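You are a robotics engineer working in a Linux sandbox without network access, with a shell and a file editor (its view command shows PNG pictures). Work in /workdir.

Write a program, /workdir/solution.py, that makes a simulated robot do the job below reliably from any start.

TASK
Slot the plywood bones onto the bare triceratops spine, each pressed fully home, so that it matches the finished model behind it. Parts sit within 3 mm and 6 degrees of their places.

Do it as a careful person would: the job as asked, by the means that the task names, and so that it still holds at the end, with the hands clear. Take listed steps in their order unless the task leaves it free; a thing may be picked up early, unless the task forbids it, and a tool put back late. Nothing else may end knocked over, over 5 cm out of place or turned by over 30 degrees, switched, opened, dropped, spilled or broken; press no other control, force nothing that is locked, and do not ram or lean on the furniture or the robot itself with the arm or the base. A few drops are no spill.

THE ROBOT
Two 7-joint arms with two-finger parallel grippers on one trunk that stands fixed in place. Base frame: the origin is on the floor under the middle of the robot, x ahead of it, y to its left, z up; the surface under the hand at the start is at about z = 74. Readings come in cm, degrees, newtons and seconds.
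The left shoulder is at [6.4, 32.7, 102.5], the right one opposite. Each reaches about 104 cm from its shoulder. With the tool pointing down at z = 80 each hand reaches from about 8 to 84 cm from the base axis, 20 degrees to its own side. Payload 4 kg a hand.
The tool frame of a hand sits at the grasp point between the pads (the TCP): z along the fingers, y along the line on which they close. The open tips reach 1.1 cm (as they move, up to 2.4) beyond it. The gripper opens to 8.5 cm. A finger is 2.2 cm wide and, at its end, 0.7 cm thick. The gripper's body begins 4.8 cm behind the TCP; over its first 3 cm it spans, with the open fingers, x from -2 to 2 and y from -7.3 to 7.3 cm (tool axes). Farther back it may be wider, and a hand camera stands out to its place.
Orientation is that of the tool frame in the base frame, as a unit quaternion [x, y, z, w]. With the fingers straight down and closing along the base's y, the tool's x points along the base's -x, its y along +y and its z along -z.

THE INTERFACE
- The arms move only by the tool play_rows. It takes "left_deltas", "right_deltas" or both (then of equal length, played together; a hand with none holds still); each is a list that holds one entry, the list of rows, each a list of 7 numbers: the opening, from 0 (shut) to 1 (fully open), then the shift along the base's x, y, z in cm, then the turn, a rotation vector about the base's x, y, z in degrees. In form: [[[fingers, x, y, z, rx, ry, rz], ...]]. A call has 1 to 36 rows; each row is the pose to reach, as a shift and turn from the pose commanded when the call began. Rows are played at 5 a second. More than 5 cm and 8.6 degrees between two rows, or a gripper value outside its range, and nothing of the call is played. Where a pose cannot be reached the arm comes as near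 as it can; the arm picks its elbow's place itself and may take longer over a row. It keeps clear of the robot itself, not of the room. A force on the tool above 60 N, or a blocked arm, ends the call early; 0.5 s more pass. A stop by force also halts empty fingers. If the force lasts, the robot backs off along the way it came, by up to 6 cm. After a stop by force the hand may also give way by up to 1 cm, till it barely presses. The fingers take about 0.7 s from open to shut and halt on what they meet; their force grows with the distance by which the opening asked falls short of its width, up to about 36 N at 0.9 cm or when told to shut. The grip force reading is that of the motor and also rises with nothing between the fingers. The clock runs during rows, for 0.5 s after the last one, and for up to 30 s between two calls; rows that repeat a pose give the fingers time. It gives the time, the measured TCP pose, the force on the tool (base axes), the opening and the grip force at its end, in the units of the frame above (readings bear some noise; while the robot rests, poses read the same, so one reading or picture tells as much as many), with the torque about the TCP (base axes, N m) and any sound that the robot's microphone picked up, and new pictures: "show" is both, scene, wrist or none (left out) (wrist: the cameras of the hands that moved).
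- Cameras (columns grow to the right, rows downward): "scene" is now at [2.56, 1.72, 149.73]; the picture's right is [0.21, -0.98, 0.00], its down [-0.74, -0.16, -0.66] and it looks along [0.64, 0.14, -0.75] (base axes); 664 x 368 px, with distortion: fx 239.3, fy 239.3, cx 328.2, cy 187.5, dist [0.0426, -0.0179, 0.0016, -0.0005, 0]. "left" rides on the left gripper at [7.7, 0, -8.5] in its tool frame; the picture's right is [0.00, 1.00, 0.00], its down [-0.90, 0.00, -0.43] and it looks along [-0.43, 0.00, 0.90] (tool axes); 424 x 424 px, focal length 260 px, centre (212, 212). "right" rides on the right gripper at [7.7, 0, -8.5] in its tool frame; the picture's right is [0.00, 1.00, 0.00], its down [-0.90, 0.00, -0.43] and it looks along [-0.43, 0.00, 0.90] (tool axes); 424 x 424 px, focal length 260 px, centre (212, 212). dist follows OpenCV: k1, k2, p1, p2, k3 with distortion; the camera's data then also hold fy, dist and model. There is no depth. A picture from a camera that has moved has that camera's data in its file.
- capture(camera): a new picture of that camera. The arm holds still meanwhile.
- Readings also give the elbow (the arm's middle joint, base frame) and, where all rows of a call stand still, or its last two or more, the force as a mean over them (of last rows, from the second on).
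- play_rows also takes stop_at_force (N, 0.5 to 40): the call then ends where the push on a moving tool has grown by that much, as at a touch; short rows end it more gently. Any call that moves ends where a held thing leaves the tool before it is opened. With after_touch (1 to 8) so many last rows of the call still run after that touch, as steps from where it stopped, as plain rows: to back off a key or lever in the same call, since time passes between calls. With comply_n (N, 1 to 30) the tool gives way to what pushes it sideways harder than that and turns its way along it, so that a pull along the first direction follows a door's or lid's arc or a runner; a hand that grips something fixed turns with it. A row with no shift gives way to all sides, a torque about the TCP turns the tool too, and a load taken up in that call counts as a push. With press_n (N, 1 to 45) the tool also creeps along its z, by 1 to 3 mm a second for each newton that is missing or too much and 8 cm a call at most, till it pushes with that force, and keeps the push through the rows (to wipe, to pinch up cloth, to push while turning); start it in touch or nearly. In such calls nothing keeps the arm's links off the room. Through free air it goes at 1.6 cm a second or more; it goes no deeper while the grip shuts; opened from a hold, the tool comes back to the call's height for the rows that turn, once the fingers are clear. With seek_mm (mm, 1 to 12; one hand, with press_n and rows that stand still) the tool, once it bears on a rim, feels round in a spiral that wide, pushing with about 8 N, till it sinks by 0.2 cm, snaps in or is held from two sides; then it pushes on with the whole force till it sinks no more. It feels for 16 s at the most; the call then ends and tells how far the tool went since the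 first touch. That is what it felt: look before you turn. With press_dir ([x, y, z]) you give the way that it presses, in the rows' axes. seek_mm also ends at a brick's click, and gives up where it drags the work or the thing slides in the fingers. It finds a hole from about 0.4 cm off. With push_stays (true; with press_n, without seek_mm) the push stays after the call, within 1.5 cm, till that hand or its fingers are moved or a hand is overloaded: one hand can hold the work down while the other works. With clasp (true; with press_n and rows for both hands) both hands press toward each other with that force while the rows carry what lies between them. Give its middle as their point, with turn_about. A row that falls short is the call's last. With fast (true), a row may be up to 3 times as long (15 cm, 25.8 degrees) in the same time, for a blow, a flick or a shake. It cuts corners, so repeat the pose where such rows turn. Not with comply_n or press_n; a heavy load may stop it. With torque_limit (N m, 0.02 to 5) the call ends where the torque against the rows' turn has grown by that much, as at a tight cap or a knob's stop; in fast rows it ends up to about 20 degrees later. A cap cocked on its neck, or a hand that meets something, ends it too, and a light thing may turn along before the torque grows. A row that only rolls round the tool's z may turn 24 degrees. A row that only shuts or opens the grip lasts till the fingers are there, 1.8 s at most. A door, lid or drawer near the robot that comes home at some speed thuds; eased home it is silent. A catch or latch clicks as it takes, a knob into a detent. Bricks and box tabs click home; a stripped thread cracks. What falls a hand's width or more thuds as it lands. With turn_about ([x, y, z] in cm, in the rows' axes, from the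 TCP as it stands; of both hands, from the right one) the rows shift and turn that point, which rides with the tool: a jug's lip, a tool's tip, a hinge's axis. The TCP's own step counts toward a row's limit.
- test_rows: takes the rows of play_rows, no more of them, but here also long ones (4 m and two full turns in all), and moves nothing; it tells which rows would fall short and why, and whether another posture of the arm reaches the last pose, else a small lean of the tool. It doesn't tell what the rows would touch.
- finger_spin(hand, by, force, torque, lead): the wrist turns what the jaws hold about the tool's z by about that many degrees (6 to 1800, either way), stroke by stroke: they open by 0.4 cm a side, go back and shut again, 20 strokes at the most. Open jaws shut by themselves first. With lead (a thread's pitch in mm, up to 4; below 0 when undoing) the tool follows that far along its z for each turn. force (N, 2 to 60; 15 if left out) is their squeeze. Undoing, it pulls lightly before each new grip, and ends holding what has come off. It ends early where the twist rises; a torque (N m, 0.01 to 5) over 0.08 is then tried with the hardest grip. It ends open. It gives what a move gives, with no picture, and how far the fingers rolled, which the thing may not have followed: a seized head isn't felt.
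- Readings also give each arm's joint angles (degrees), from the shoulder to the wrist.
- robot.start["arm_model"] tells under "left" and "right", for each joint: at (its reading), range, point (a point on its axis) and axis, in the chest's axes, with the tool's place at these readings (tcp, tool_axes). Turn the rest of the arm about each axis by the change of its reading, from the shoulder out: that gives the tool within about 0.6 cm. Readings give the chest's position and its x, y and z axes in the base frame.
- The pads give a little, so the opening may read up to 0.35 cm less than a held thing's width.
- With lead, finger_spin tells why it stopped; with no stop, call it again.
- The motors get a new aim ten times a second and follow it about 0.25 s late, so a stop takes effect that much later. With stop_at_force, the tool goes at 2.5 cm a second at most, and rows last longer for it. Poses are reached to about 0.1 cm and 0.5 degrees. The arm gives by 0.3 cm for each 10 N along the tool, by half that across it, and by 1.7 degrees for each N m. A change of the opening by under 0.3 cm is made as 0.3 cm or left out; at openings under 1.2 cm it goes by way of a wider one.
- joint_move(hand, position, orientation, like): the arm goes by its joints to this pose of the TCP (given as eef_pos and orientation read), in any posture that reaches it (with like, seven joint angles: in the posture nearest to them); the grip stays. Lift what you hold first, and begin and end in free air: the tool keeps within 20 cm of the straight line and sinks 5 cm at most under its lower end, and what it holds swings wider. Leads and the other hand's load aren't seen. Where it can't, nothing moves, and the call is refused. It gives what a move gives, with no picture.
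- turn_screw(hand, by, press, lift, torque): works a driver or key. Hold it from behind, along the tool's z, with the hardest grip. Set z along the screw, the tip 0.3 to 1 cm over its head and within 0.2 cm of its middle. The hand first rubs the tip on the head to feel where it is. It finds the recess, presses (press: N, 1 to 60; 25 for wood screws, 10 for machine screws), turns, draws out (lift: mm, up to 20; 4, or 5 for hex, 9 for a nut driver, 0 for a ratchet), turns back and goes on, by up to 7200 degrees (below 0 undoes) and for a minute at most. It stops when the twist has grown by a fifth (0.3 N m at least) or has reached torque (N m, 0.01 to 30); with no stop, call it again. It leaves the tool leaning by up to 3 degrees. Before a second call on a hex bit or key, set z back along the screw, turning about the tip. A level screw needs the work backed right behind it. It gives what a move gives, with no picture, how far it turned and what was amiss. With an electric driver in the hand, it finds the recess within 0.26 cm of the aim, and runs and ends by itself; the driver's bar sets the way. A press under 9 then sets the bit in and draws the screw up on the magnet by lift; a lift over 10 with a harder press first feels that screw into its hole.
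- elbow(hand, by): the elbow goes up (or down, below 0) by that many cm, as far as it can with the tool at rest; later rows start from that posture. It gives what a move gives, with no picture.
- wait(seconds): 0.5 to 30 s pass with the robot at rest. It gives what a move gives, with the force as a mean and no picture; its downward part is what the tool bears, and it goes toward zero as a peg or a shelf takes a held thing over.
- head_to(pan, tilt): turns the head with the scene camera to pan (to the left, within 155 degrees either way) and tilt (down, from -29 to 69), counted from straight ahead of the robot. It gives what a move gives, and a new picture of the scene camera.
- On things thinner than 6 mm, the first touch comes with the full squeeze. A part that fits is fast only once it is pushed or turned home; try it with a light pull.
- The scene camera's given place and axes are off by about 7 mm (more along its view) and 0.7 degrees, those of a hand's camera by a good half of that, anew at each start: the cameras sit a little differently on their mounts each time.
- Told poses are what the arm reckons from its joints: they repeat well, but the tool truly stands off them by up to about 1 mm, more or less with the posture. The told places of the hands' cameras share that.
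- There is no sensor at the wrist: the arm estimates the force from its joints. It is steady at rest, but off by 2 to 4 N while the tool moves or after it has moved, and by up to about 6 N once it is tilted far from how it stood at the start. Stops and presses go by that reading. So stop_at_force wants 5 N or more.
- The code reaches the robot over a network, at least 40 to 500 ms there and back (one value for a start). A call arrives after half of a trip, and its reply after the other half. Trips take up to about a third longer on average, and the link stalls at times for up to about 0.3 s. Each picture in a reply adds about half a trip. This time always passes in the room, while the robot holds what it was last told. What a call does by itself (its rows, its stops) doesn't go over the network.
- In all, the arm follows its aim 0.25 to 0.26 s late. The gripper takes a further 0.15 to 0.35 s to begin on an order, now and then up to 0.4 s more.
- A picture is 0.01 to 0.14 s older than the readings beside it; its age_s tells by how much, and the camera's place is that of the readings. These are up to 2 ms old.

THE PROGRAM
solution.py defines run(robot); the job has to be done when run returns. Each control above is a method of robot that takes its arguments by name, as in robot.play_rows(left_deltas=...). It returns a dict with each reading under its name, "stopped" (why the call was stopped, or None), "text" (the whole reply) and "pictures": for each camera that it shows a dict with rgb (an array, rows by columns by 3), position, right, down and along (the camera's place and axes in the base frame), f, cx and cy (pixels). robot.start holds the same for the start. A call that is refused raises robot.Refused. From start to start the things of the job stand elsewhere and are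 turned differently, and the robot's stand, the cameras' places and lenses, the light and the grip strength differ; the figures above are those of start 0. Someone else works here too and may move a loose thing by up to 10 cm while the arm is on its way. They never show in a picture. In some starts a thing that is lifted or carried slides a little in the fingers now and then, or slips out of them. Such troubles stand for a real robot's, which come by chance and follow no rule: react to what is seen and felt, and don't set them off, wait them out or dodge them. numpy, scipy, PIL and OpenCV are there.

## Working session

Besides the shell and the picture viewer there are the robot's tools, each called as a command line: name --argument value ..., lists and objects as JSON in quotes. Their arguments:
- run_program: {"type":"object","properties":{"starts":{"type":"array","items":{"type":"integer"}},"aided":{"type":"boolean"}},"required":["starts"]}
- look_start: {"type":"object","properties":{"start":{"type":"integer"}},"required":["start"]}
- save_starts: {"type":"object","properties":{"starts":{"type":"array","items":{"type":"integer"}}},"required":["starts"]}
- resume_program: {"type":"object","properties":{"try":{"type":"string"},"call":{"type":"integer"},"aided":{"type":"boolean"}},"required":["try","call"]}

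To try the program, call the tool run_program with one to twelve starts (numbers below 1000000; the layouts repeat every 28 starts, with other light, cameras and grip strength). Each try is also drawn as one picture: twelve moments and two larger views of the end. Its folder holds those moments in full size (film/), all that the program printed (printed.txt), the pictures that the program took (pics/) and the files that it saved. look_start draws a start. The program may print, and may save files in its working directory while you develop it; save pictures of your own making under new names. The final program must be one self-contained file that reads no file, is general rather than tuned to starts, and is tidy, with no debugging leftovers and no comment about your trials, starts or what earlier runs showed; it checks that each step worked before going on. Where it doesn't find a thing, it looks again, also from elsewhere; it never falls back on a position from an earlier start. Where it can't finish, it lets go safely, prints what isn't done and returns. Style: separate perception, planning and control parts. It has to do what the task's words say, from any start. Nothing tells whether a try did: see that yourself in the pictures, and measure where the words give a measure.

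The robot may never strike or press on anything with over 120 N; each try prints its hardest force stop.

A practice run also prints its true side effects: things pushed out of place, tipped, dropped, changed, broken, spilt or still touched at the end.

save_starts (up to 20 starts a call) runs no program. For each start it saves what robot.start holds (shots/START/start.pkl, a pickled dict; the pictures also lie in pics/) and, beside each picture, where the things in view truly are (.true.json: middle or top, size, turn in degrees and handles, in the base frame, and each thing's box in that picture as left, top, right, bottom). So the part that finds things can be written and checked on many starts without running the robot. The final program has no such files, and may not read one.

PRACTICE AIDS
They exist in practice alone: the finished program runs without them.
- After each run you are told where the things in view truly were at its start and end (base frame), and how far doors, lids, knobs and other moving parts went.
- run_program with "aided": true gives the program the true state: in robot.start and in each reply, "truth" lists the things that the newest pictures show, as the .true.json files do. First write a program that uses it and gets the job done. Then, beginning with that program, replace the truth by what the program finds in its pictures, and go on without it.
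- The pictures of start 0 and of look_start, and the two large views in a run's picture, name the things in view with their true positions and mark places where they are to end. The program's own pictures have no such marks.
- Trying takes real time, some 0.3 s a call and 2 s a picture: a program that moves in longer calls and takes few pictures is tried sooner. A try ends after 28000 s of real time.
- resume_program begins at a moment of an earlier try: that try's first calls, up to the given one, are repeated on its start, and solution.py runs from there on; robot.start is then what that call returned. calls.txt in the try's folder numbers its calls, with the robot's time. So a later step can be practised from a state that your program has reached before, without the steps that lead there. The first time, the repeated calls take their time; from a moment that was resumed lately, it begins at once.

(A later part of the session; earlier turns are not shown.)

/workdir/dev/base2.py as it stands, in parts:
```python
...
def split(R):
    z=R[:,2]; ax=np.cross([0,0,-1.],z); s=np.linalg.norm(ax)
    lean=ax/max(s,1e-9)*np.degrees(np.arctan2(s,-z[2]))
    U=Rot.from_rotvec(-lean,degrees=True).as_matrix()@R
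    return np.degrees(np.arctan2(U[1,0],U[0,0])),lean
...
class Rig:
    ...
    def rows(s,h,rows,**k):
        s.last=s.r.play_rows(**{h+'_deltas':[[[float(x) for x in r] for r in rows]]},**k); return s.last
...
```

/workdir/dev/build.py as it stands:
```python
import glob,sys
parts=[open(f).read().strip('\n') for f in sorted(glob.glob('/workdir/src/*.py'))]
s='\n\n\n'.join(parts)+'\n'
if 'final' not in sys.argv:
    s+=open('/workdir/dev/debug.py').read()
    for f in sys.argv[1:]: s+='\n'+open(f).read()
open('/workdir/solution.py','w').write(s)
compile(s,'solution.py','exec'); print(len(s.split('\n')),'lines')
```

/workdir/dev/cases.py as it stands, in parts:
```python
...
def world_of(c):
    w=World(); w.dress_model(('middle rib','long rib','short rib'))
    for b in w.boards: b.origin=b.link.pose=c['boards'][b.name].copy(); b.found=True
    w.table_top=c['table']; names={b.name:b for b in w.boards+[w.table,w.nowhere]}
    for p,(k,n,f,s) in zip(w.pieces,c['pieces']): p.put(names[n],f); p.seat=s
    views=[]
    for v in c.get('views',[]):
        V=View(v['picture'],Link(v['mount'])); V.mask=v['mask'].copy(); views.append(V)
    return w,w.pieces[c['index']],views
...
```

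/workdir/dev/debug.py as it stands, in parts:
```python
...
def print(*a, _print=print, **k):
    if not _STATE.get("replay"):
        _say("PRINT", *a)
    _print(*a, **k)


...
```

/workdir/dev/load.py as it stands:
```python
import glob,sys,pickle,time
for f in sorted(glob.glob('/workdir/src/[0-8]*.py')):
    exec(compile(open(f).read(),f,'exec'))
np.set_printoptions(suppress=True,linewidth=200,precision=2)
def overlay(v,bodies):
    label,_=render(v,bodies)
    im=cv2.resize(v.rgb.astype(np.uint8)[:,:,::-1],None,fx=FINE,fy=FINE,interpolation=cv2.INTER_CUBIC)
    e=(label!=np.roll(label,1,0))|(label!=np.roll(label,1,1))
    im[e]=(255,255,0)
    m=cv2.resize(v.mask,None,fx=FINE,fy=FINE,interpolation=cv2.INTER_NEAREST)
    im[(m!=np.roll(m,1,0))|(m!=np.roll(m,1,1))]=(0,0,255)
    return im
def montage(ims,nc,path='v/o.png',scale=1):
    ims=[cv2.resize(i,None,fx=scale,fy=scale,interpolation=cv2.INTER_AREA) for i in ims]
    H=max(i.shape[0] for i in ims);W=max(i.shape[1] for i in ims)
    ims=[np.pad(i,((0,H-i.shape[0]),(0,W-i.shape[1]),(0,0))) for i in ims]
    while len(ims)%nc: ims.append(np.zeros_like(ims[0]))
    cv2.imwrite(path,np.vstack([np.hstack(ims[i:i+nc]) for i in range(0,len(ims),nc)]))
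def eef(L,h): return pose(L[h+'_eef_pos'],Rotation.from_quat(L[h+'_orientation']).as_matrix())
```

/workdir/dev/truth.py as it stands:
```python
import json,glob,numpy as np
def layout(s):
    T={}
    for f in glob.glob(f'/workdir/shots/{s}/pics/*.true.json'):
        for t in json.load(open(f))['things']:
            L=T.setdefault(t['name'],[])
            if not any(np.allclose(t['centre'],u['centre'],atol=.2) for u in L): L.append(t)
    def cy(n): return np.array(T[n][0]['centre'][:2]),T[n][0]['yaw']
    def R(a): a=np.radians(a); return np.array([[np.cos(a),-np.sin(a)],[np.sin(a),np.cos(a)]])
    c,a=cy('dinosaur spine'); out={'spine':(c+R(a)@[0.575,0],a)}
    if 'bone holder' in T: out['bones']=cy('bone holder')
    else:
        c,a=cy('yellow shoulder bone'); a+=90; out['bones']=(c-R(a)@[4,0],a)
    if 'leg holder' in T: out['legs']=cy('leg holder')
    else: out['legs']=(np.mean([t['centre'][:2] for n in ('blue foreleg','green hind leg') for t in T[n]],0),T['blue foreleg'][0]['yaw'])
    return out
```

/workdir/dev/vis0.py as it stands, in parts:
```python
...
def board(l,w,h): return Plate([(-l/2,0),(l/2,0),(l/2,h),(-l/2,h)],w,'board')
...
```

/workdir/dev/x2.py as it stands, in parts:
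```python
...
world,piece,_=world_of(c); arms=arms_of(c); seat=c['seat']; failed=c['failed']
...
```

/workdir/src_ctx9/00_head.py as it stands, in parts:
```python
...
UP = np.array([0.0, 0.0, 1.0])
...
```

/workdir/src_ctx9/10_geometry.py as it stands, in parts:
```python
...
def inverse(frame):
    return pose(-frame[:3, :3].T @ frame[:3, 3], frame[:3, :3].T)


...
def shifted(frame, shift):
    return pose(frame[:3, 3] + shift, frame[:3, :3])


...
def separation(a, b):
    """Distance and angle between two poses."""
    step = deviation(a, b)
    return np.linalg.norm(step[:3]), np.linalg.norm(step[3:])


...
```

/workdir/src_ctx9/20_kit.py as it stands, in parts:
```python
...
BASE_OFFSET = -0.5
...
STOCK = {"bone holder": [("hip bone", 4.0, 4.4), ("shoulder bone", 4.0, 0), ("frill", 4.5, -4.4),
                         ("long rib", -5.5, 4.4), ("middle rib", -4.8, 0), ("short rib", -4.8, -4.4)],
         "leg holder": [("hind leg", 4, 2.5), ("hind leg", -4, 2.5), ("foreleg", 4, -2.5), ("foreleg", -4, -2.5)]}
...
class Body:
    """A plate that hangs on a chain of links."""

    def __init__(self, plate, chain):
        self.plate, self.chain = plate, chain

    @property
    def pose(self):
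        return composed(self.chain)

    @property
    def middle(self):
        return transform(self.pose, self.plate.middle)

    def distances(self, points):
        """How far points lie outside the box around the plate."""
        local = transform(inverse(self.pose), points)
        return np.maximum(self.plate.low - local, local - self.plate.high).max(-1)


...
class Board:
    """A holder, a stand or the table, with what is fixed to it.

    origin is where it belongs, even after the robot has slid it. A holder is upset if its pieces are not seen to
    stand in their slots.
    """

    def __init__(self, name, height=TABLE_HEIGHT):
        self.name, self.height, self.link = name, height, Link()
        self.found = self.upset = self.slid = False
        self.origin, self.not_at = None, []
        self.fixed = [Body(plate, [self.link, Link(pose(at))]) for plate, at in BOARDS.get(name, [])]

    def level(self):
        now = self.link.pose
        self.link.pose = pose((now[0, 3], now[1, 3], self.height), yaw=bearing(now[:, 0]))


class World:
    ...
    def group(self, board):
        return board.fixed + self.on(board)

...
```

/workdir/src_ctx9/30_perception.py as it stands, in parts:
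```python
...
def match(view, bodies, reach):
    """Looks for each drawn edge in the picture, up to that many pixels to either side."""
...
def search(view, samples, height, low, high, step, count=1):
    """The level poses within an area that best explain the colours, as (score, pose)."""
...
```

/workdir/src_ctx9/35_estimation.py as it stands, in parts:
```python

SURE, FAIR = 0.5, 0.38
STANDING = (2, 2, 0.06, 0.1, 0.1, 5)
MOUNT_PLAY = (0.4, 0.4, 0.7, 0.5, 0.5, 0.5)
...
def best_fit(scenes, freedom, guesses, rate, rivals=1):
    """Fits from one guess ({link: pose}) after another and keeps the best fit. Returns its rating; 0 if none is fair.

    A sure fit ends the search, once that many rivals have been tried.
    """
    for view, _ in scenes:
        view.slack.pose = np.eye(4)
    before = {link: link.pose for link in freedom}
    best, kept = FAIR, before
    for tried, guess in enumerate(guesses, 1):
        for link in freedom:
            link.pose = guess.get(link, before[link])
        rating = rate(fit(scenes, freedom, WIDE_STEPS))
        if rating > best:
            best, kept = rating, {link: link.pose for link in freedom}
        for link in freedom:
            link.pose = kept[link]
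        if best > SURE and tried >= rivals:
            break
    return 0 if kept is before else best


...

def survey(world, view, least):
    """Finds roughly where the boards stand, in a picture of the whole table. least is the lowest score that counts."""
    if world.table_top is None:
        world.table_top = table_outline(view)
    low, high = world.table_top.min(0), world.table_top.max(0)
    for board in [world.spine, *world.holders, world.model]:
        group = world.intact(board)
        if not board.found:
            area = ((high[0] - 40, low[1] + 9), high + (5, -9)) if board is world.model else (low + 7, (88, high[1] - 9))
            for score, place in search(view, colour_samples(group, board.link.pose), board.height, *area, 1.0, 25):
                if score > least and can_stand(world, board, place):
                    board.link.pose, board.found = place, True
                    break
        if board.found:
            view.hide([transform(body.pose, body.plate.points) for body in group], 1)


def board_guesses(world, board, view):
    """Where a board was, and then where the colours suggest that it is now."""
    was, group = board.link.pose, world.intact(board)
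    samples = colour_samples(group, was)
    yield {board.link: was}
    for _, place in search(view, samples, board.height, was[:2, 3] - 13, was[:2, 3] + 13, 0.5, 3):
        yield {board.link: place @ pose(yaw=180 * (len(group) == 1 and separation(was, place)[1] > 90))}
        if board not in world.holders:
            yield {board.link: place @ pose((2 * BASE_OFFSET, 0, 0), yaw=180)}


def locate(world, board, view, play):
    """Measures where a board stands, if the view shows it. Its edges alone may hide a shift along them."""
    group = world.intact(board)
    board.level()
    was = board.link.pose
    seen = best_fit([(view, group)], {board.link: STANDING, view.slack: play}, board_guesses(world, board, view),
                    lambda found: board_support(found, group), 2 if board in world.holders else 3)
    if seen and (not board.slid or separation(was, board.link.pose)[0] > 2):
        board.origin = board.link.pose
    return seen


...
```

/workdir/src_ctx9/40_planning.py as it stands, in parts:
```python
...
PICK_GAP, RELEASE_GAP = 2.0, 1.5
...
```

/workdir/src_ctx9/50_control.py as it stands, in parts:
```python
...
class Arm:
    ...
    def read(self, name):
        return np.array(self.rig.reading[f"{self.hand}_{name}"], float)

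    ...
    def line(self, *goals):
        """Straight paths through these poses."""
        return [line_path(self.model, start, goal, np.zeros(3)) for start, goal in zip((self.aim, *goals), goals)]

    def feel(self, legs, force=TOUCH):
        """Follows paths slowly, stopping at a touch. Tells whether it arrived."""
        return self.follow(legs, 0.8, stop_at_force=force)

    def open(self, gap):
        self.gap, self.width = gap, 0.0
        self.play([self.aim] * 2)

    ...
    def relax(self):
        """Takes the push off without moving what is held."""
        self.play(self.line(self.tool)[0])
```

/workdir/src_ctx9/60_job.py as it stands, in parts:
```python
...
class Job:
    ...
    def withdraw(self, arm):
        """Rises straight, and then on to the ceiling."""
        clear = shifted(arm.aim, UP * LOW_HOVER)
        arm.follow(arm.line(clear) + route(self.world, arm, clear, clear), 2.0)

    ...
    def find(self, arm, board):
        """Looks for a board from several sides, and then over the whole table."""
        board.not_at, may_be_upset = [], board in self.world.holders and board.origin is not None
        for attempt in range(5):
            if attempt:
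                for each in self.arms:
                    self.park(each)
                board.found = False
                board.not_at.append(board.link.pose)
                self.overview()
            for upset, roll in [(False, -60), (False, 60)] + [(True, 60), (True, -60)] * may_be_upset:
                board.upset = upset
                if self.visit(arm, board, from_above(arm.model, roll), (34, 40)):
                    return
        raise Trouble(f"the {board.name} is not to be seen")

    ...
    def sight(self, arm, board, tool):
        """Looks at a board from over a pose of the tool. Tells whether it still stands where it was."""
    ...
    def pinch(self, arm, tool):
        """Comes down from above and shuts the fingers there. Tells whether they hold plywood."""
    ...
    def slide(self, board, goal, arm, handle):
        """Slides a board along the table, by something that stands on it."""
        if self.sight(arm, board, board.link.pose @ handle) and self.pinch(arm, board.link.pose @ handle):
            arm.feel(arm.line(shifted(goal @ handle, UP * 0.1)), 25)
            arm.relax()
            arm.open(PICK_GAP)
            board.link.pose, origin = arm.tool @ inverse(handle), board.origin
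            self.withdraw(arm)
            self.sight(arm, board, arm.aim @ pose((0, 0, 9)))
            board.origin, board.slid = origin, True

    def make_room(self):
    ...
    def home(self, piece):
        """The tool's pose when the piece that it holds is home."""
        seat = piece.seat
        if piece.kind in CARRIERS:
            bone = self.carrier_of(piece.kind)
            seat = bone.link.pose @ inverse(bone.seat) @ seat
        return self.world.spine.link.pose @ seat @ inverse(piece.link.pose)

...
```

View /workdir/v/o.png

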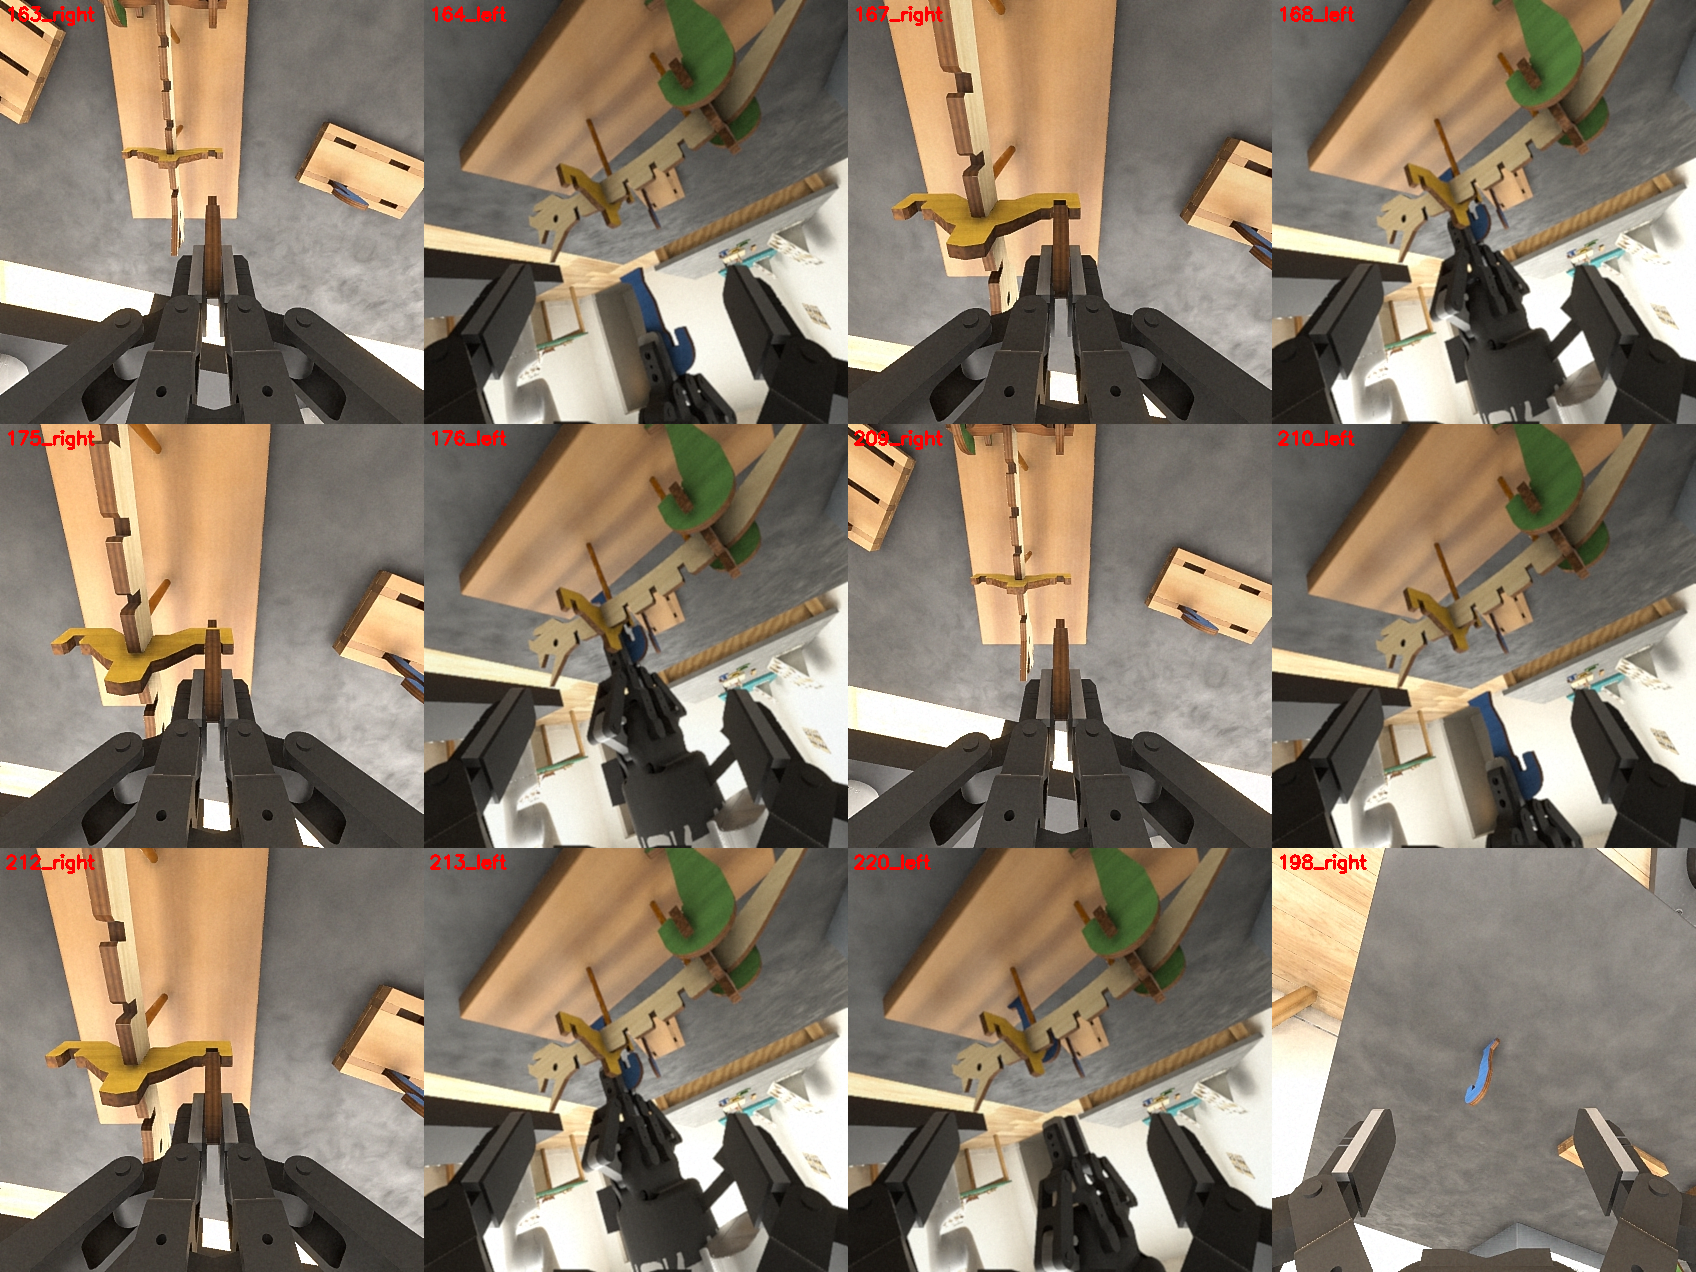

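```bash
cd /workdir; grep -n "origin\|\.slid\b" src/*.py dev/kin.py dev/cases.py dev/d4.py; python3 - <<'E'
def sub(p,*pairs):
    s=open(p).read()
    for a,b in pairs:
        assert s.count(a)==1,(p,a,s.count(a))
        s=s.replace(a,b)
    open(p,'w').write(s)
sub('src/20_kit.py',('''    origin is where it belongs, even after the robot has slid it. A holder is upset if its pieces are not seen to
    stand in their slots.
''','''    It is found when its place is roughly known, and measured once a hand's camera has seen it. A holder is upset if
    its pieces are not seen to stand in their slots.
'''),('''        self.found = self.upset = self.slid = False
        self.origin, self.not_at = None, []
''','''        self.found = self.measured = self.upset = False
        self.slid_from, self.not_at = None, []
'''),('''    def level(self):
''','''    @property
    def origin(self):
        """Where it belongs, even after the robot has slid it."""
        return self.link.pose if self.slid_from is None else self.slid_from

    def level(self):
'''))
sub('src/35_estimation.py',('''    if seen and (not board.slid or separation(was, board.link.pose)[0] > 2):
        board.origin = board.link.pose
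''','''    board.measured = board.measured or seen > 0
    if separation(was, board.link.pose)[0] > 2:
        board.slid_from = None
'''))
sub('src/60_job.py',('board in self.world.holders and board.origin is not None','board in self.world.holders and board.measured'),
('''        if self.sight(arm, board, board.link.pose @ handle) and self.pinch(arm, board.link.pose @ handle):
            arm.feel(arm.line(shifted(goal @ handle, UP * 0.1)), 25)
            arm.relax()
            arm.open(PICK_GAP)
            board.link.pose, origin = arm.tool @ inverse(handle), board.origin
            self.withdraw(arm)
            self.sight(arm, board, arm.aim @ pose((0, 0, 9)))
            board.origin, board.slid = origin, True
''','''        move = inverse(board.origin) @ goal
        if self.sight(arm, board, board.link.pose @ handle) and self.pinch(arm, board.link.pose @ handle):
            origin = board.slid_from = board.origin
            arm.feel(arm.line(shifted(origin @ move @ handle, UP * 0.1)), 25)
            arm.relax()
            arm.open(PICK_GAP)
            board.link.pose = arm.tool @ inverse(handle)
            self.withdraw(arm)
            self.sight(arm, board, arm.aim @ pose((0, 0, 9)))
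            board.slid_from = origin
'''))
E
sed -i 's/b.origin=b.link.pose=/b.link.pose=/' dev/cases.py; grep -n origin dev/kin.py
```

```text
src/20_kit.py:155:    origin is where it belongs, even after the robot has slid it. A holder is upset if its pieces are not seen to
src/20_kit.py:161:        self.found = self.upset = self.slid = False
src/20_kit.py:162:        self.origin, self.not_at = None, []
src/35_estimation.py:97:    if seen and (not board.slid or separation(was, board.link.pose)[0] > 2):
src/35_estimation.py:98:        board.origin = board.link.pose
src/40_planning.py:372:        goal = shifted(board.origin @ pose(yaw=angle), MOST_SLIDE * turn(UP * direction)[:, 0])
src/40_planning.py:412:        return total + separation(board.origin, goal)[1] / 40
src/60_job.py:114:        board.not_at, may_be_upset = [], board in self.world.holders and board.origin is not None
src/60_job.py:190:            board.link.pose, origin = arm.tool @ inverse(handle), board.origin
src/60_job.py:193:            board.origin, board.slid = origin, True
dev/kin.py:42:    if not board.slid: board.origin=board.link.pose
dev/cases.py:14:    for b in w.boards: b.origin=b.link.pose=c['boards'][b.name].copy(); b.found=True
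42:    if not board.slid: board.origin=board.link.pose
```

```bash
cd /workdir; sed -i '42d' dev/kin.py; sed -n 38,44p dev/kin.py; python3 dev/build.py
```

```text
        if not b.found: b.link.pose,b.found=S['true'][b.name],True
Job.overview=overview
def locate(world,board,view,play):
    board.link.pose=board.link.pose@pose(np.r_[RNG.normal(0,.03,2),0],yaw=RNG.normal(0,.1))
    return True
calibrate=lambda *a:True
rib_evidence=lambda w,v:{r:100*(r==('middle rib','long rib','short rib')) for r in itertools.permutations(RIBS)}
2943 lines
```

run_program --starts '[140,135,126]' --aided true

```text
start 140: the program ran to its end; ended at 746 s after 265 calls; force stops 0; side effects: none; picture: runs/021_start140/film.png
truly, at the start (base frame, cm): dinosaur spine middle [68.0, 10.4, 80.8], turned -164.0 degrees; middle rib middle [66.2, 39.8, 78.1], turned 160.0 degrees; long rib middle [70.5, 38.9, 78.9], turned 160.0 degrees; short rib middle [62.0, 41.3, 77.4], turned 160.0 degrees; brown hip bone middle [67.2, 30.0, 77.3], turned 160.0 degrees; green hind leg middle [64.5, -10.8, 79.6], turned -94.0 degrees; green hind leg middle [64.0, -18.8, 79.6], turned -94.0 degrees; yellow shoulder bone middle [63.1, 31.5, 77.3], turned 160.0 degrees; blue foreleg middle [59.6, -10.4, 79.3], turned -94.0 degrees; blue foreleg middle [59.0, -18.4, 79.3], turned -94.0 degrees; orange frill middle [58.8, 32.5, 77.7], turned 160.0 degrees; leg holder middle [61.8, -14.6, 74.9], turned -94.0 degrees; bone holder middle [64.5, 35.2, 74.9], turned -110.0 degrees
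truly, at the end (base frame, cm): dinosaur spine middle [64.3, 10.5, 80.8], turned -164.0 degrees; middle rib middle [67.7, 11.5, 85.4], turned 17.0 degrees; long rib middle [65.0, 10.7, 84.6], turned 16.0 degrees; short rib middle [62.3, 10.0, 85.8], turned 16.0 degrees; brown hip bone middle [70.4, 12.3, 86.1], turned 16.0 degrees; green hind leg middle [70.2, 15.9, 81.8], turned -164.0 degrees; green hind leg middle [72.1, 9.2, 81.8], turned -164.0 degrees; yellow shoulder bone middle [59.6, 9.2, 85.6], turned 16.0 degrees; blue foreleg middle [57.7, 12.3, 81.4], turned -164.0 degrees; blue foreleg middle [59.6, 5.6, 81.4], turned -164.0 degrees; orange frill middle [56.3, 8.2, 86.1], turned 16.0 degrees
done 10 CPU 137 calls 265 t 745.5

start 135: the program ran to its end; ended at 704 s after 266 calls; force stops 0; side effects: none; picture: runs/021_start135/film.png
truly, at the start (base frame, cm): dinosaur spine middle [69.1, 0.8, 80.8], turned 82.0 degrees; middle rib middle [74.9, 39.6, 78.1], turned 149.0 degrees; long rib middle [79.0, 37.9, 78.9], turned 149.0 degrees; short rib middle [71.1, 41.9, 77.4], turned 149.0 degrees; brown hip bone middle [74.1, 29.8, 77.3], turned 149.0 degrees; green hind leg middle [74.8, -28.3, 79.6], turned -111.0 degrees; green hind leg middle [71.9, -35.8, 79.6], turned -111.0 degrees; yellow shoulder bone middle [70.3, 32.1, 77.3], turned 149.0 degrees; blue foreleg middle [70.2, -26.5, 79.3], turned -111.0 degrees; blue foreleg middle [67.3, -33.9, 79.3], turned -111.0 degrees; orange frill middle [66.3, 33.9, 77.7], turned 149.0 degrees; bone holder middle [72.4, 35.5, 74.9], turned -121.0 degrees; leg holder middle [71.0, -31.1, 74.9], turned -111.0 degrees
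truly, at the end (base frame, cm): dinosaur spine middle [65.4, -1.1, 80.8], turned 62.0 degrees; middle rib middle [63.7, -4.2, 85.4], turned 61.0 degrees; long rib middle [65.0, -1.7, 84.6], turned 61.0 degrees; short rib middle [66.3, 0.8, 85.8], turned 62.0 degrees; brown hip bone middle [62.3, -6.6, 86.1], turned 61.0 degrees; green hind leg middle [65.0, -9.1, 81.8], turned 61.0 degrees; green hind leg middle [58.9, -5.7, 81.8], turned 61.0 degrees; yellow shoulder bone middle [67.7, 3.2, 85.6], turned 62.0 degrees; blue foreleg middle [71.2, 2.4, 81.4], turned 62.0 degrees; blue foreleg middle [65.0, 5.7, 81.4], turned 62.0 degrees; orange frill middle [69.3, 6.2, 86.1], turned 61.0 degrees
done 10 CPU 117 calls 266 t 704.0

start 126: the program ran to its end; ended at 723 s after 276 calls; force stops 0; side effects: none; picture: runs/021_start126/film.png
truly, at the start (base frame, cm): dinosaur spine middle [71.1, -2.4, 80.8], turned -66.0 degrees; middle rib middle [68.1, 35.8, 78.1], turned 165.0 degrees; long rib middle [72.5, 35.3, 78.9], turned 165.0 degrees; short rib middle [63.8, 36.9, 77.4], turned 165.0 degrees; brown hip bone middle [70.1, 26.1, 77.3], turned 165.0 degrees; green hind leg middle [60.2, -29.2, 79.6], turned -102.0 degrees; green hind leg middle [58.5, -37.0, 79.6], turned -102.0 degrees; yellow shoulder bone middle [65.8, 27.2, 77.3], turned 165.0 degrees; blue foreleg middle [55.3, -28.1, 79.3], turned -102.0 degrees; blue foreleg middle [53.6, -36.0, 79.3], turned -102.0 degrees; orange frill middle [61.4, 27.9, 77.7], turned 165.0 degrees; leg holder middle [56.9, -32.6, 74.9], turned -102.0 degrees; bone holder middle [66.8, 31.1, 74.9], turned -105.0 degrees
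truly, at the end (base frame, cm): dinosaur spine middle [67.1, -2.6, 80.8], turned -87.0 degrees; middle rib middle [66.9, 0.9, 85.4], turned 93.0 degrees; long rib middle [67.1, -1.9, 84.6], turned 93.0 degrees; short rib middle [67.2, -4.7, 85.8], turned 93.0 degrees; brown hip bone middle [66.7, 3.7, 86.1], turned -87.0 degrees; green hind leg middle [70.2, 4.8, 81.8], turned -87.0 degrees; green hind leg middle [63.2, 4.4, 81.8], turned -87.0 degrees; yellow shoulder bone middle [67.4, -7.5, 85.6], turned 93.0 degrees; blue foreleg middle [70.9, -8.2, 81.4], turned -87.0 degrees; blue foreleg middle [63.9, -8.6, 81.4], turned -87.0 degrees; orange frill middle [67.6, -10.9, 86.1], turned 93.0 degrees; leg holder middle [54.8, -28.9, 74.9], turned -83.0 degrees
done 10 CPU 166 calls 276 t 722.6
```

```bash
cd /workdir; grep -n "> slide" -A22 runs/021_start140/trace.txt | cut -c1-180 | head -40; grep -n "> advance  foreleg" -A50 runs/021_start140/trace.txt | cut -c1-200 | head -70
```

```text
93:    > slide  spine [63.2 10.1 74. ] left [ 0.   0.  12.8]
94-      > sight  left spine [67.4 10.1 86.8]
95-        #24 t116 r 21r [ 46.81 -36.88 105.01] F [-0.2  1.6 -1.3] gap 8.5 [-5, 6, 2, 100, -2, 62, 25] 
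96-        #25 t119 r 10r [ 35.34 -51.97 105.06] F [ 0.   2.1 -0.5] gap 8.5 [-18, 6, 16, 99, -2, 75, 3] 
97-        #26 t122 l 11r [67.36 10.22 98.83] F [-1.6 -0.2 -0.2] gap 8.5 [19, 55, -7, 30, 6, 96, -38] 
98-        #27 capture {'camera': 'left'}
99-        > locate  spine  
100-          fit [0.78 0.78 0.8 ] slack [-0.    0.   -0.   -0.01 -0.01 -0.  ]
101-          spine [67.62 10.2  73.99] 16.0 ERR [-0.38 -0.2 ] 180.0
102-        =  cpu 1.4
103-    > plan_slide   
104-      spine [-4.2  0.   0. ] 0.0 left [ 0.    0.   12.84]
105-      =  cpu 8.8
106:    > slide  spine [64.  10.4 74. ] left [ 0.   0.  12.8]
107-      > sight  left spine [68.2 10.4 86.8]
108-        #28 t134 l 3r [68.18 10.45 98.78] F [-0.4  0.3  0.7] gap 8.5 [18, 56, -7, 27, 5, 97, -37] 
109-        #29 capture {'camera': 'left'}
110-        > locate  spine  
111-          fit [0.79 0.78 0.79] slack [-0.    0.   -0.    0.   -0.02 -0.01]
112-          spine [67.69 10.24 74.  ] 16.0 ERR [-0.31 -0.16] 180.0
113-        =  cpu 1.3
114-      > pinch  left [68.2 10.4 86.8]
115-        #30 t137 l 2r [68.18 10.45 98.78] F [-0.4  0.3  0.8] gap 1.99 [18, 56, -7, 27, 5, 97, -37] 
116-        #31 t143 l 21r [68.25 10.47 86.85] F [-1.3 -0.3 -1. ] gap 1.99 [17, 58, -9, 45, 8, 77, -39] 
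117-        #32 t145 l 2r [68.25 10.5  86.86] F [-1.8 -0.5 -1. ] gap 0.59 [17, 58, -9, 45, 8, 77, -39] 
118-        = True cpu 0.0
119-      #33 t148 l 9r [64.21 10.54 86.73] F [1.1 2.1 0.1] gap 0.59 [17, 52, -9, 59, 8, 70, -42] 
120-      #34 t149 l 1r [64.17 10.51 86.73] F [-3.2  2.4  0.1] gap 0.59 [17, 52, -9, 59, 8, 70, -42] 
121-      #35 t150 l 2r [64.26 10.5  86.72] F [-1.4  0.4 -1.7] gap 1.99 [17, 52, -9, 58, 8, 70, -42] 
122-      > withdraw  left
123-        #36 t153 l 8r [64.18 10.58 93.93] F [-0.5  0.1 -0.5] gap 1.99 [18, 49, -9, 52, 7, 80, -41] 
124-      > sight  left spine [64.2 10.5 84.9]
125-        #37 t155 l 3r [64.21 10.58 96.93] F [-1.2  0.3 -0.8] gap 8.5 [18, 48, -9, 48, 7, 84, -40] 
126-        #38 capture {'camera': 'left'}
127-        > locate  spine  
128-          fit [0.76 0.77 0.76] slack [-0.    0.   -0.   -0.01 -0.01 -0.  ]
378:> advance  foreleg
379-  > take  foreleg
380-    > untwist 
381-    > sight  right leg holder [ 58.9 -19.5  82.7]
382-      #130 t396 r 24r [ 58.96 -19.42  94.72] F [0.1 1.1 1.2] gap 8.47 [12, 37, -5, 73, 3, 70, 69] 
383-      #131 capture {'camera': 'right'}
384-      > locate  leg holder  
385-        fit [0.78 0.35] slack [-0.  0. -0. -0. -0. -0.]
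386-        leg holder [ 61.79 -14.67  74.  ] -93.6 ERR [-0.01 -0.07] 0.4
387-      =  cpu 0.9
388-    > pinch  right [ 59.  -19.6  82.7]
389-      #132 t400 r 2r [ 58.96 -19.42  94.74] F [0.2 1.  1.2] gap 2.03 [12, 37, -5, 73, 3, 70, 69] 
390-      #133 t406 r 21r [ 58.92 -19.42  82.76] F [-0.8  0.8  0.5] gap 2.03 [12, 45, -4, 82, 3, 53, 69] 
391-      #134 t408 r 2r [ 58.93 -19.42  82.78] F [-0.9  0.8  0.7] gap 0.59 [12, 45, -4, 82, 3, 53, 69] 
392-      = True cpu 0.0
393-    #135 t409 r 5r [ 58.98 -19.45  84.27] F [-0.5  1.9 -0.1] gap 0.59 [12, 43, -4, 81, 3, 55, 69] 
394-    holds foreleg right tilt 0 tool in piece [1.06 0.   8.01] pad 4.1
395-  > hover  right foreleg
396-    #136 t414 r 19r [58.06  5.19 99.55] F [-0.9 -0.8 -0.9] gap 0.59 [38, 52, 9, 34, -7, 94, -17] 
397-    > watch  right foreleg
398-      #137 t417 l 11r [62.43 18.46 95.28] F [-0.7 -1.1 -2.3] gap 8.5 [-10, 44, -6, 74, -42, 72, -37] 
399-    #138 capture {'camera': 'right'}
400-    #139 capture {'camera': 'left'}
401-    > gauge  foreleg  
402-      fit [0.65] slack [-0.01 -0.08 -0.04  0.09  0.04 -0.06]
403-      spine [64.16 10.43 74.  ] -164.0 ERR [-0.04 -0.07] 0.0
404-      grip [ 0.09 -0.01 -0.02  0.05  0.38  0.02] mounted [ 0.  -0.  -0.1] [ 0.1 -0.  -0.1]
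405-      piece off seat [ 0.68 -0.04 14.63  0.08  0.53  0.25]
406-    #140 t426 r 20r [58.16  5.18 87.77] F [0.5 0.2 0.2] gap 0.59 [40, 55, 10, 50, -9, 76, -16] 
407-  > insert  foreleg
408-    #141 capture {'camera': 'right'}
409-    #142 capture {'camera': 'left'}
410-    > gauge  foreleg  
411-      fit [0.68] slack [ 0.   -0.06 -0.04  0.09  0.04 -0.04]
412-      spine [64.17 10.42 74.04] -163.9 ERR [-0.03 -0.08] 0.1
413-      grip [ 0.11 -0.   -0.04  0.07  0.07  0.03] mounted [ 0.1 -0.  -0.1] [-0.1 -0.1 -0.3]
414-      piece off seat [ 0.55 -0.03  2.81  0.11 -0.42 -0.08]
415-    > press right [58.7  5.2 84.9]
416-      #143 t432 r 18r [58.67  5.34 85.95] F [-1.6  1.1 -0.2] gap 0.59 [40, 56, 10, 50, -9, 74, -16] STOP stopped in row 15 (right hand): the force on the tool changed by as much as was asked; the 
417-      = False cpu 0.0
418-    #144 t434 r 5r [58.71  5.31 87.71] F [-1.7 -0.1 -1. ] gap 0.59 [40, 56, 10, 49, -9, 76, -16] 
419-    #145 capture {'camera': 'right'}
420-    #146 capture {'camera': 'left'}
421-    > gauge  foreleg  
422-      fit [0.68] slack [-0.   -0.06 -0.02  0.1   0.03 -0.05]
423-      spine [64.2  10.43 74.02] -163.8 ERR [-0.1  -0.07] 0.2
424-      grip [ 0.09  0.   -0.06  0.09  0.09  0.05] mounted [ 0.1 -0.  -0.1] [ 0.  -0.1 -0.3]
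425-      piece off seat [ 0.01 -0.01  2.71  0.26  0.15 -0.15]
426-    > press right [58.8  5.2 84.9]
427-      #147 t440 r 16r [58.71  5.3  85.03] F [-3.7 -0.2  2.6] gap 0.59 [39, 57, 10, 52, -9, 72, -16] 
428-      #148 t441 r 2r [58.69  5.31 84.98] F [-4.9 -1.4  7.8] gap 0.59 [39, 56, 10, 52, -9, 72, -16] 
--
446:> advance  foreleg
447-  > take  foreleg
448-    > untwist 
449-    > sight  right leg holder [ 59.5 -11.5  82.7]
450-      #154 t452 r 12r [ 59.47 -11.44  94.68] F [-0.5 -0.1  0.7] gap 8.5 [15, 40, -9, 68, 1, 70, 64] 
451-      #155 capture {'camera': 'right'}
452-      > locate  leg holder  
453-        fit [0.78 0.35] slack [-0. -0.  0.  0.  0.  0.]
454-        leg holder [ 61.84 -14.65  74.  ] -93.6 ERR [ 0.04 -0.05] 0.4
455-      =  cpu 0.8
456-    > pinch  right [ 59.5 -11.5  82.7]
457-      #156 t455 r 2r [ 59.47 -11.44  94.67] F [-0.5 -0.2  0.6] gap 2.03 [15, 40, -9, 68, 1, 70, 64] 
458-      #157 t461 r 21r [ 59.55 -11.44  82.66] F [-0.7  0.4  0.8] gap 2.03 [15, 47, -8, 77, 1, 54, 65] 
459-      #158 t463 r 2r [ 59.54 -11.44  82.66] F [-0.7  0.5  0.8] gap 0.59 [15, 47, -8, 77, 1, 54, 65] 
460-      = True cpu 0.0
461-    #159 t465 r 5r [ 59.48 -11.46  84.18] F [-0.4  1.   0.1] gap 0.59 [15, 46, -8, 77, 1, 56, 65] 
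462-    holds foreleg right tilt 5 tool in piece [ 1.02 -0.    8.  ] pad 4.4
463-  > hover  right foreleg
```

```bash
cd /workdir; grep -c "ERR \[.*\] -\?1[78][0-9]" runs/01[89]_*/trace.txt runs/021*/trace.txt | grep -v ":0"; python3 - <<'E'
import glob,re,collections
tot=0; rows=[]
for f in sorted(glob.glob('/workdir/runs/01[2-9]_*/trace.txt')+glob.glob('/workdir/runs/02*/trace.txt')):
    L=open(f).read().split('\n'); kind=None
    for i,l in enumerate(L):
        m=re.match(r'\s*> insert\s+(.*)',l)
        if m: kind=m.group(1); n=0; tot+=1
        m=re.match(r'\s*> press (\w+) \[(.*)\]',l)
        if m and kind:
            n+=1; home=[float(x) for x in m.group(2).split()]
            p=re.search(r'\[([^\]]*)\] F \[([^\]]*)\]',L[i+1])
            if p and 'STOP' in L[i+1]:
                pos=[float(x) for x in p.group(1).split()]
                rows.append((f.split('/')[3],kind,n,round(pos[2]-home[2],2),'False' in L[i+2]))
print(tot,'inserts')
for r in rows:
    if r[4] and not (r[0]=='018_start121' and r[1]=='frill'): print(r)
print(collections.Counter((r[4]) for r in rows))
E
```

```text
runs/018_start113/trace.txt:2
runs/018_start120/trace.txt:2
runs/018_start121/trace.txt:1
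runs/019_start125/trace.txt:1
runs/019_start128/trace.txt:1
runs/021_start140/trace.txt:3
685 inserts
('013_start82', 'foreleg', 1, 0.92, True)
('013_start82', 'foreleg', 2, 1.08, True)
('017_start112', 'long rib', 1, 0.54, True)
('017_start118', 'short rib', 1, 3.0, True)
('019_start124', 'hind leg', 1, 0.6, True)
('019_start127', 'foreleg', 1, 1.16, True)
('021_start140', 'foreleg', 1, 1.05, True)
Counter({True: 39, False: 9})
```

```bash
cd /workdir; grep -B1 "ERR \[.*\] -\?1[78][0-9]" runs/01[6-9]_*/trace.txt | cut -c1-150; python3 - <<'E'
def sub(p,*pairs):
    s=open(p).read()
    for a,b in pairs:
        assert s.count(a)==1,(p,a,s.count(a))
        s=s.replace(a,b)
    open(p,'w').write(s)
sub('src/35_estimation.py',('SURE, FAIR = 0.5, 0.38\n','SURE, FAIR, CLEAR_LEAD = 0.5, 0.38, 0.07\n'),
('''    A sure fit ends the search, once that many rivals have been tried.
''','''    A sure fit yields only to a clearly better one, and ends the search once that many rivals have been tried.
'''),
('''        if rating > best:
            best, kept''','''        if rating > best + CLEAR_LEAD * (best > SURE):
            best, kept'''),
('''    """Where a board was, and then where the colours suggest that it is now."""''','''    """Where a board was, and then where the colours suggest that it is now: first the same way round as before."""'''),
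('''        yield {board.link: place @ pose(yaw=180 * (len(group) == 1 and separation(was, place)[1] > 90))}
        if board not in world.holders:
            yield {board.link: place @ pose((2 * BASE_OFFSET, 0, 0), yaw=180)}
''','''        reverse = place @ pose((2 * BASE_OFFSET * (board not in world.holders), 0, 0), yaw=180)
        ways = sorted((place, reverse), key=lambda way: separation(was, way)[1])
        if board in world.holders:
            ways = [place] if len(group) > 1 else ways[:1]
        yield from ({board.link: way} for way in ways)
'''))
E
python3 - <<'E'
import glob,re
# ratings of the first guess and of the winner where they differ and the first was sure
for f in sorted(glob.glob('/workdir/runs/01[89]_*/trace.txt')+glob.glob('/workdir/runs/021*/trace.txt')):
    L=open(f).read().split('\n')
    for i,l in enumerate(L):
        if '> locate ' in l:
            m=re.search(r'fit \[([^\]]*)\]',L[i+1])
            if not m: continue
            r=[float(x) for x in m.group(1).split()]
            if r[0]>0.5 and max(r)>r[0]+0.02: print(f.split('/')[3],i,r,L[i+2].strip()[:90])
E
```

```text
runs/016_start109/trace.txt-      leg holder [ 53. -37.  74.] -90.0 ERR [-1.3 -0.6] 0.0
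runs/016_start109/trace.txt:      spine [48.43 -6.95 74.  ] -5.0 ERR [ 0.13 -0.75] -179.0
--
runs/017_start109/trace.txt-      leg holder [ 53. -37.  74.] -90.0 ERR [-1.3 -0.6] 0.0
runs/017_start109/trace.txt:      spine [48.43 -6.95 74.  ] -5.0 ERR [ 0.13 -0.75] -179.0
--
runs/017_start112/trace.txt-      leg holder [ 61. -14.  74.] -100.0
runs/017_start112/trace.txt:      spine [67.44 10.85 74.  ] 15.0 ERR [-0.56  0.45] 179.0
--
runs/017_start114/trace.txt-      leg holder [ 63. -30.  74.] -120.0
runs/017_start114/trace.txt:      spine [59.43 -3.05 74.  ] 5.0 ERR [0.43 0.95] -177.0
--
runs/017_start116/trace.txt-        fit [0.14 0.54] slack [ 0.    0.    0.   -0.01  0.   -0.  ]
runs/017_start116/trace.txt:        bone holder [52.81 20.68 74.01] 50.4 ERR [0.01 0.08] -179.6
--
runs/017_start116/trace.txt-        fit [0.09 0.62] slack [ 0. -0.  0.  0. -0. -0.]
runs/017_start116/trace.txt:        bone holder [52.93 20.65 74.01] 50.3 ERR [0.03 0.15] -179.7
--
runs/017_start117/trace.txt-        fit [0.35 0.93] slack [-0. -0.  0.  0. -0. -0.]
runs/017_start117/trace.txt:        leg holder [ 47.09 -22.24  74.  ] 55.4 ERR [-0.01 -0.04] -179.6
--
runs/017_start117/trace.txt-          fit [0.86] slack [ 0.  0. -0. -0.  0.  0.]
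runs/017_start117/trace.txt:          leg holder [ 47.09 -22.19  73.99] 55.5 ERR [-0.01  0.01] -179.5
--
runs/017_start117/trace.txt-          fit [0.88] slack [-0.  0. -0. -0. -0. -0.]
runs/017_start117/trace.txt:          leg holder [ 47.1  -22.3   73.99] 55.4 ERR [-0.  -0.1] -179.6
--
runs/017_start117/trace.txt-        fit [0.07 0.58] slack [-0. -0. -0.  0.  0. -0.]
runs/017_start117/trace.txt:        bone holder [48.18 42.42 74.  ] 115.8 ERR [-0.02 -0.08] 179.8
--
runs/018_start113/trace.txt-        fit [0.03 0.58] slack [-0.  0. -0. -0.  0. -0.]
runs/018_start113/trace.txt:        bone holder [52.36 21.4  74.  ] 122.6 ERR [-0.04  0.  ] 179.6
--
runs/018_start113/trace.txt-        fit [0.63 0.59] slack [ 0.  0. -0.  0.  0.  0.]
runs/018_start113/trace.txt:        bone holder [52.37 21.38 74.  ] 122.5 ERR [-0.03 -0.02] 179.5
--
runs/018_start120/trace.txt-      leg holder [ 67. -24.  74.] -90.0
runs/018_start120/trace.txt:      spine [55.46 -1.2  74.  ] 20.0 ERR [-0.24 -0.5 ] 179.0
--
runs/018_start120/trace.txt-        fit [0.61 0.72] slack [-0.  0. -0.  0.  0. -0.]
runs/018_start120/trace.txt:        bone holder [60.42 29.3  73.99] 80.2 ERR [0.22 0.2 ] -179.8
--
runs/018_start121/trace.txt-        fit [0.13 0.53] slack [ 0. -0. -0.  0.  0.  0.]
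runs/018_start121/trace.txt:        bone holder [57.19 30.77 74.  ] 100.5 ERR [ 0.09 -0.03] -179.5
--
runs/019_start125/trace.txt-        fit [0.6  0.64] slack [ 0. -0. -0. -0.  0. -0.]
runs/019_start125/trace.txt:        bone holder [68.96 29.19 73.99] 84.4 ERR [ 0.06 -0.11] 179.4
--
runs/019_start128/trace.txt-      leg holder [ 57. -38.  74.] -75.0 ERR [-2.4 -0.1] -3.0
runs/019_start128/trace.txt:      spine [ 58.48 -12.76  74.  ] -25.0 ERR [-1.22 -0.56] 179.0
018_start120 641 [0.61, 0.72] bone holder [60.42 29.3  73.99] 80.2 ERR [0.22 0.2 ] -179.8
019_start125 537 [0.6, 0.64] bone holder [68.96 29.19 73.99] 84.4 ERR [ 0.06 -0.11] 179.4
019_start126 30 [0.59, 0.81, 0.62] spine [71.4  -2.42 74.  ] -66.6 ERR [ 0.3  -0.02] -0.6
021_start126 30 [0.59, 0.82, 0.62] spine [71.42 -2.39 74.  ] -66.6 ERR [0.32 0.01] -0.6
```

```bash
cd /workdir; python3 - <<'E'
def sub(p,*pairs):
    s=open(p).read()
    for a,b in pairs:
        assert s.count(a)==1,(p,a,s.count(a))
        s=s.replace(a,b)
    open(p,'w').write(s)
sub('src/35_estimation.py',
('''def survey(world, view, least):''','''def both_ways(world, board, place):
    """A pose of a board and its reverse; first the one that points as the board is believed to."""
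    reverse = place @ pose((2 * BASE_OFFSET * (board not in world.holders), 0, 0), yaw=180)
    return sorted((place, reverse), key=lambda way: separation(board.link.pose, way)[1])


def survey(world, view, least):'''),
('''                    board.link.pose, board.found = place, True
''','''                    board.link.pose, board.found = both_ways(world, board, place)[0] if board.measured else place, True
'''),
('''    """Where a board was, and then where the colours suggest that it is now: first the same way round as before."""''',
'''    """Where a board was, and then where the colours suggest that it is now.

    A holder that is no longer full looks much the same either way round, so it keeps its way.
    """'''),
('''        reverse = place @ pose((2 * BASE_OFFSET * (board not in world.holders), 0, 0), yaw=180)
        ways = sorted((place, reverse), key=lambda way: separation(was, way)[1])
        if board in world.holders:
            ways = [place] if len(group) > 1 else ways[:1]
''','''        ways = both_ways(world, board, place)
        if board in world.holders:
            ways = [place] if len(group) > len(STOCK[board.name]) else ways[:1]
'''))
E
sed -n 58,118p src/35_estimation.py; python3 dev/build.py dev/d4.py;  awk 'length>124{print FILENAME": "FNR": "length}' src/*.py
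```

```text
    return board is world.model or (world.inside_table(place[:3, 3]) > 7 and all(
        other.fixed[0].distances(core).min() > 0 for other in world.boards if other.found))


def both_ways(world, board, place):
    """A pose of a board and its reverse; first the one that points as the board is believed to."""
    reverse = place @ pose((2 * BASE_OFFSET * (board not in world.holders), 0, 0), yaw=180)
    return sorted((place, reverse), key=lambda way: separation(board.link.pose, way)[1])


def survey(world, view, least):
    """Finds roughly where the boards stand, in a picture of the whole table. least is the lowest score that counts."""
    if world.table_top is None:
        world.table_top = table_outline(view)
    low, high = world.table_top.min(0), world.table_top.max(0)
    for board in [world.spine, *world.holders, world.model]:
        group = world.intact(board)
        if not board.found:
            area = ((high[0] - 40, low[1] + 9), high + (5, -9)) if board is world.model else (low + 7, (88, high[1] - 9))
            for score, place in search(view, colour_samples(group, board.link.pose), board.height, *area, 1.0, 25):
                if score > least and can_stand(world, board, place):
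                    board.link.pose, board.found = both_ways(world, board, place)[0] if board.measured else place, True
                    break
        if board.found:
            view.hide([transform(body.pose, body.plate.points) for body in group], 1)


def board_guesses(world, board, view):
    """Where a board was, and then where the colours suggest that it is now.

    A holder that is no longer full looks much the same either way round, so it keeps its way.
    """
    was, group = board.link.pose, world.intact(board)
    samples = colour_samples(group, was)
    yield {board.link: was}
    for _, place in search(view, samples, board.height, was[:2, 3] - 13, was[:2, 3] + 13, 0.5, 3):
        ways = both_ways(world, board, place)
        if board in world.holders:
            ways = [place] if len(group) > len(STOCK[board.name]) else ways[:1]
        yield from ({board.link: way} for way in ways)


def locate(world, board, view, play):
    """Measures where a board stands, if the view shows it. Its edges alone may hide a shift along them."""
    group = world.intact(board)
    board.level()
    was = board.link.pose
    seen = best_fit([(view, group)], {board.link: STANDING, view.slack: play}, board_guesses(world, board, view),
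                    lambda found: board_support(found, group), 2 if board in world.holders else 3)
    board.measured = board.measured or seen > 0
    if separation(was, board.link.pose)[0] > 2:
        board.slid_from = None
    return seen


def calibrate(world, mount, sightings):
    """Measures a camera's mount from (view, board) pairs in which the boards stood still."""
    scenes = [(view, world.group(board)) for view, board in sightings]
    freedom = {mount: MOUNT_PLAY, **{board.link: STANDING for _, board in sightings},
               **{view.slack: ARM_PLAY for view, _ in sightings}}
    return best_fit(scenes, freedom, [{}], lambda found: min(board_support(found, group, view) for view, group in scenes))
3006 lines
```

```bash
cd /workdir; python3 - <<'E'
p='src/35_estimation.py'; s=open(p).read()
s=s.replace('''                    board.link.pose, board.found = both_ways(world, board, place)[0] if board.measured else place, True
''','''                    board.link.pose = both_ways(world, board, place)[0] if board.measured else place
                    board.found = True
''')
open(p,'w').write(s)
E
python3 dev/build.py dev/d4.py
```

```text
3007 lines
```

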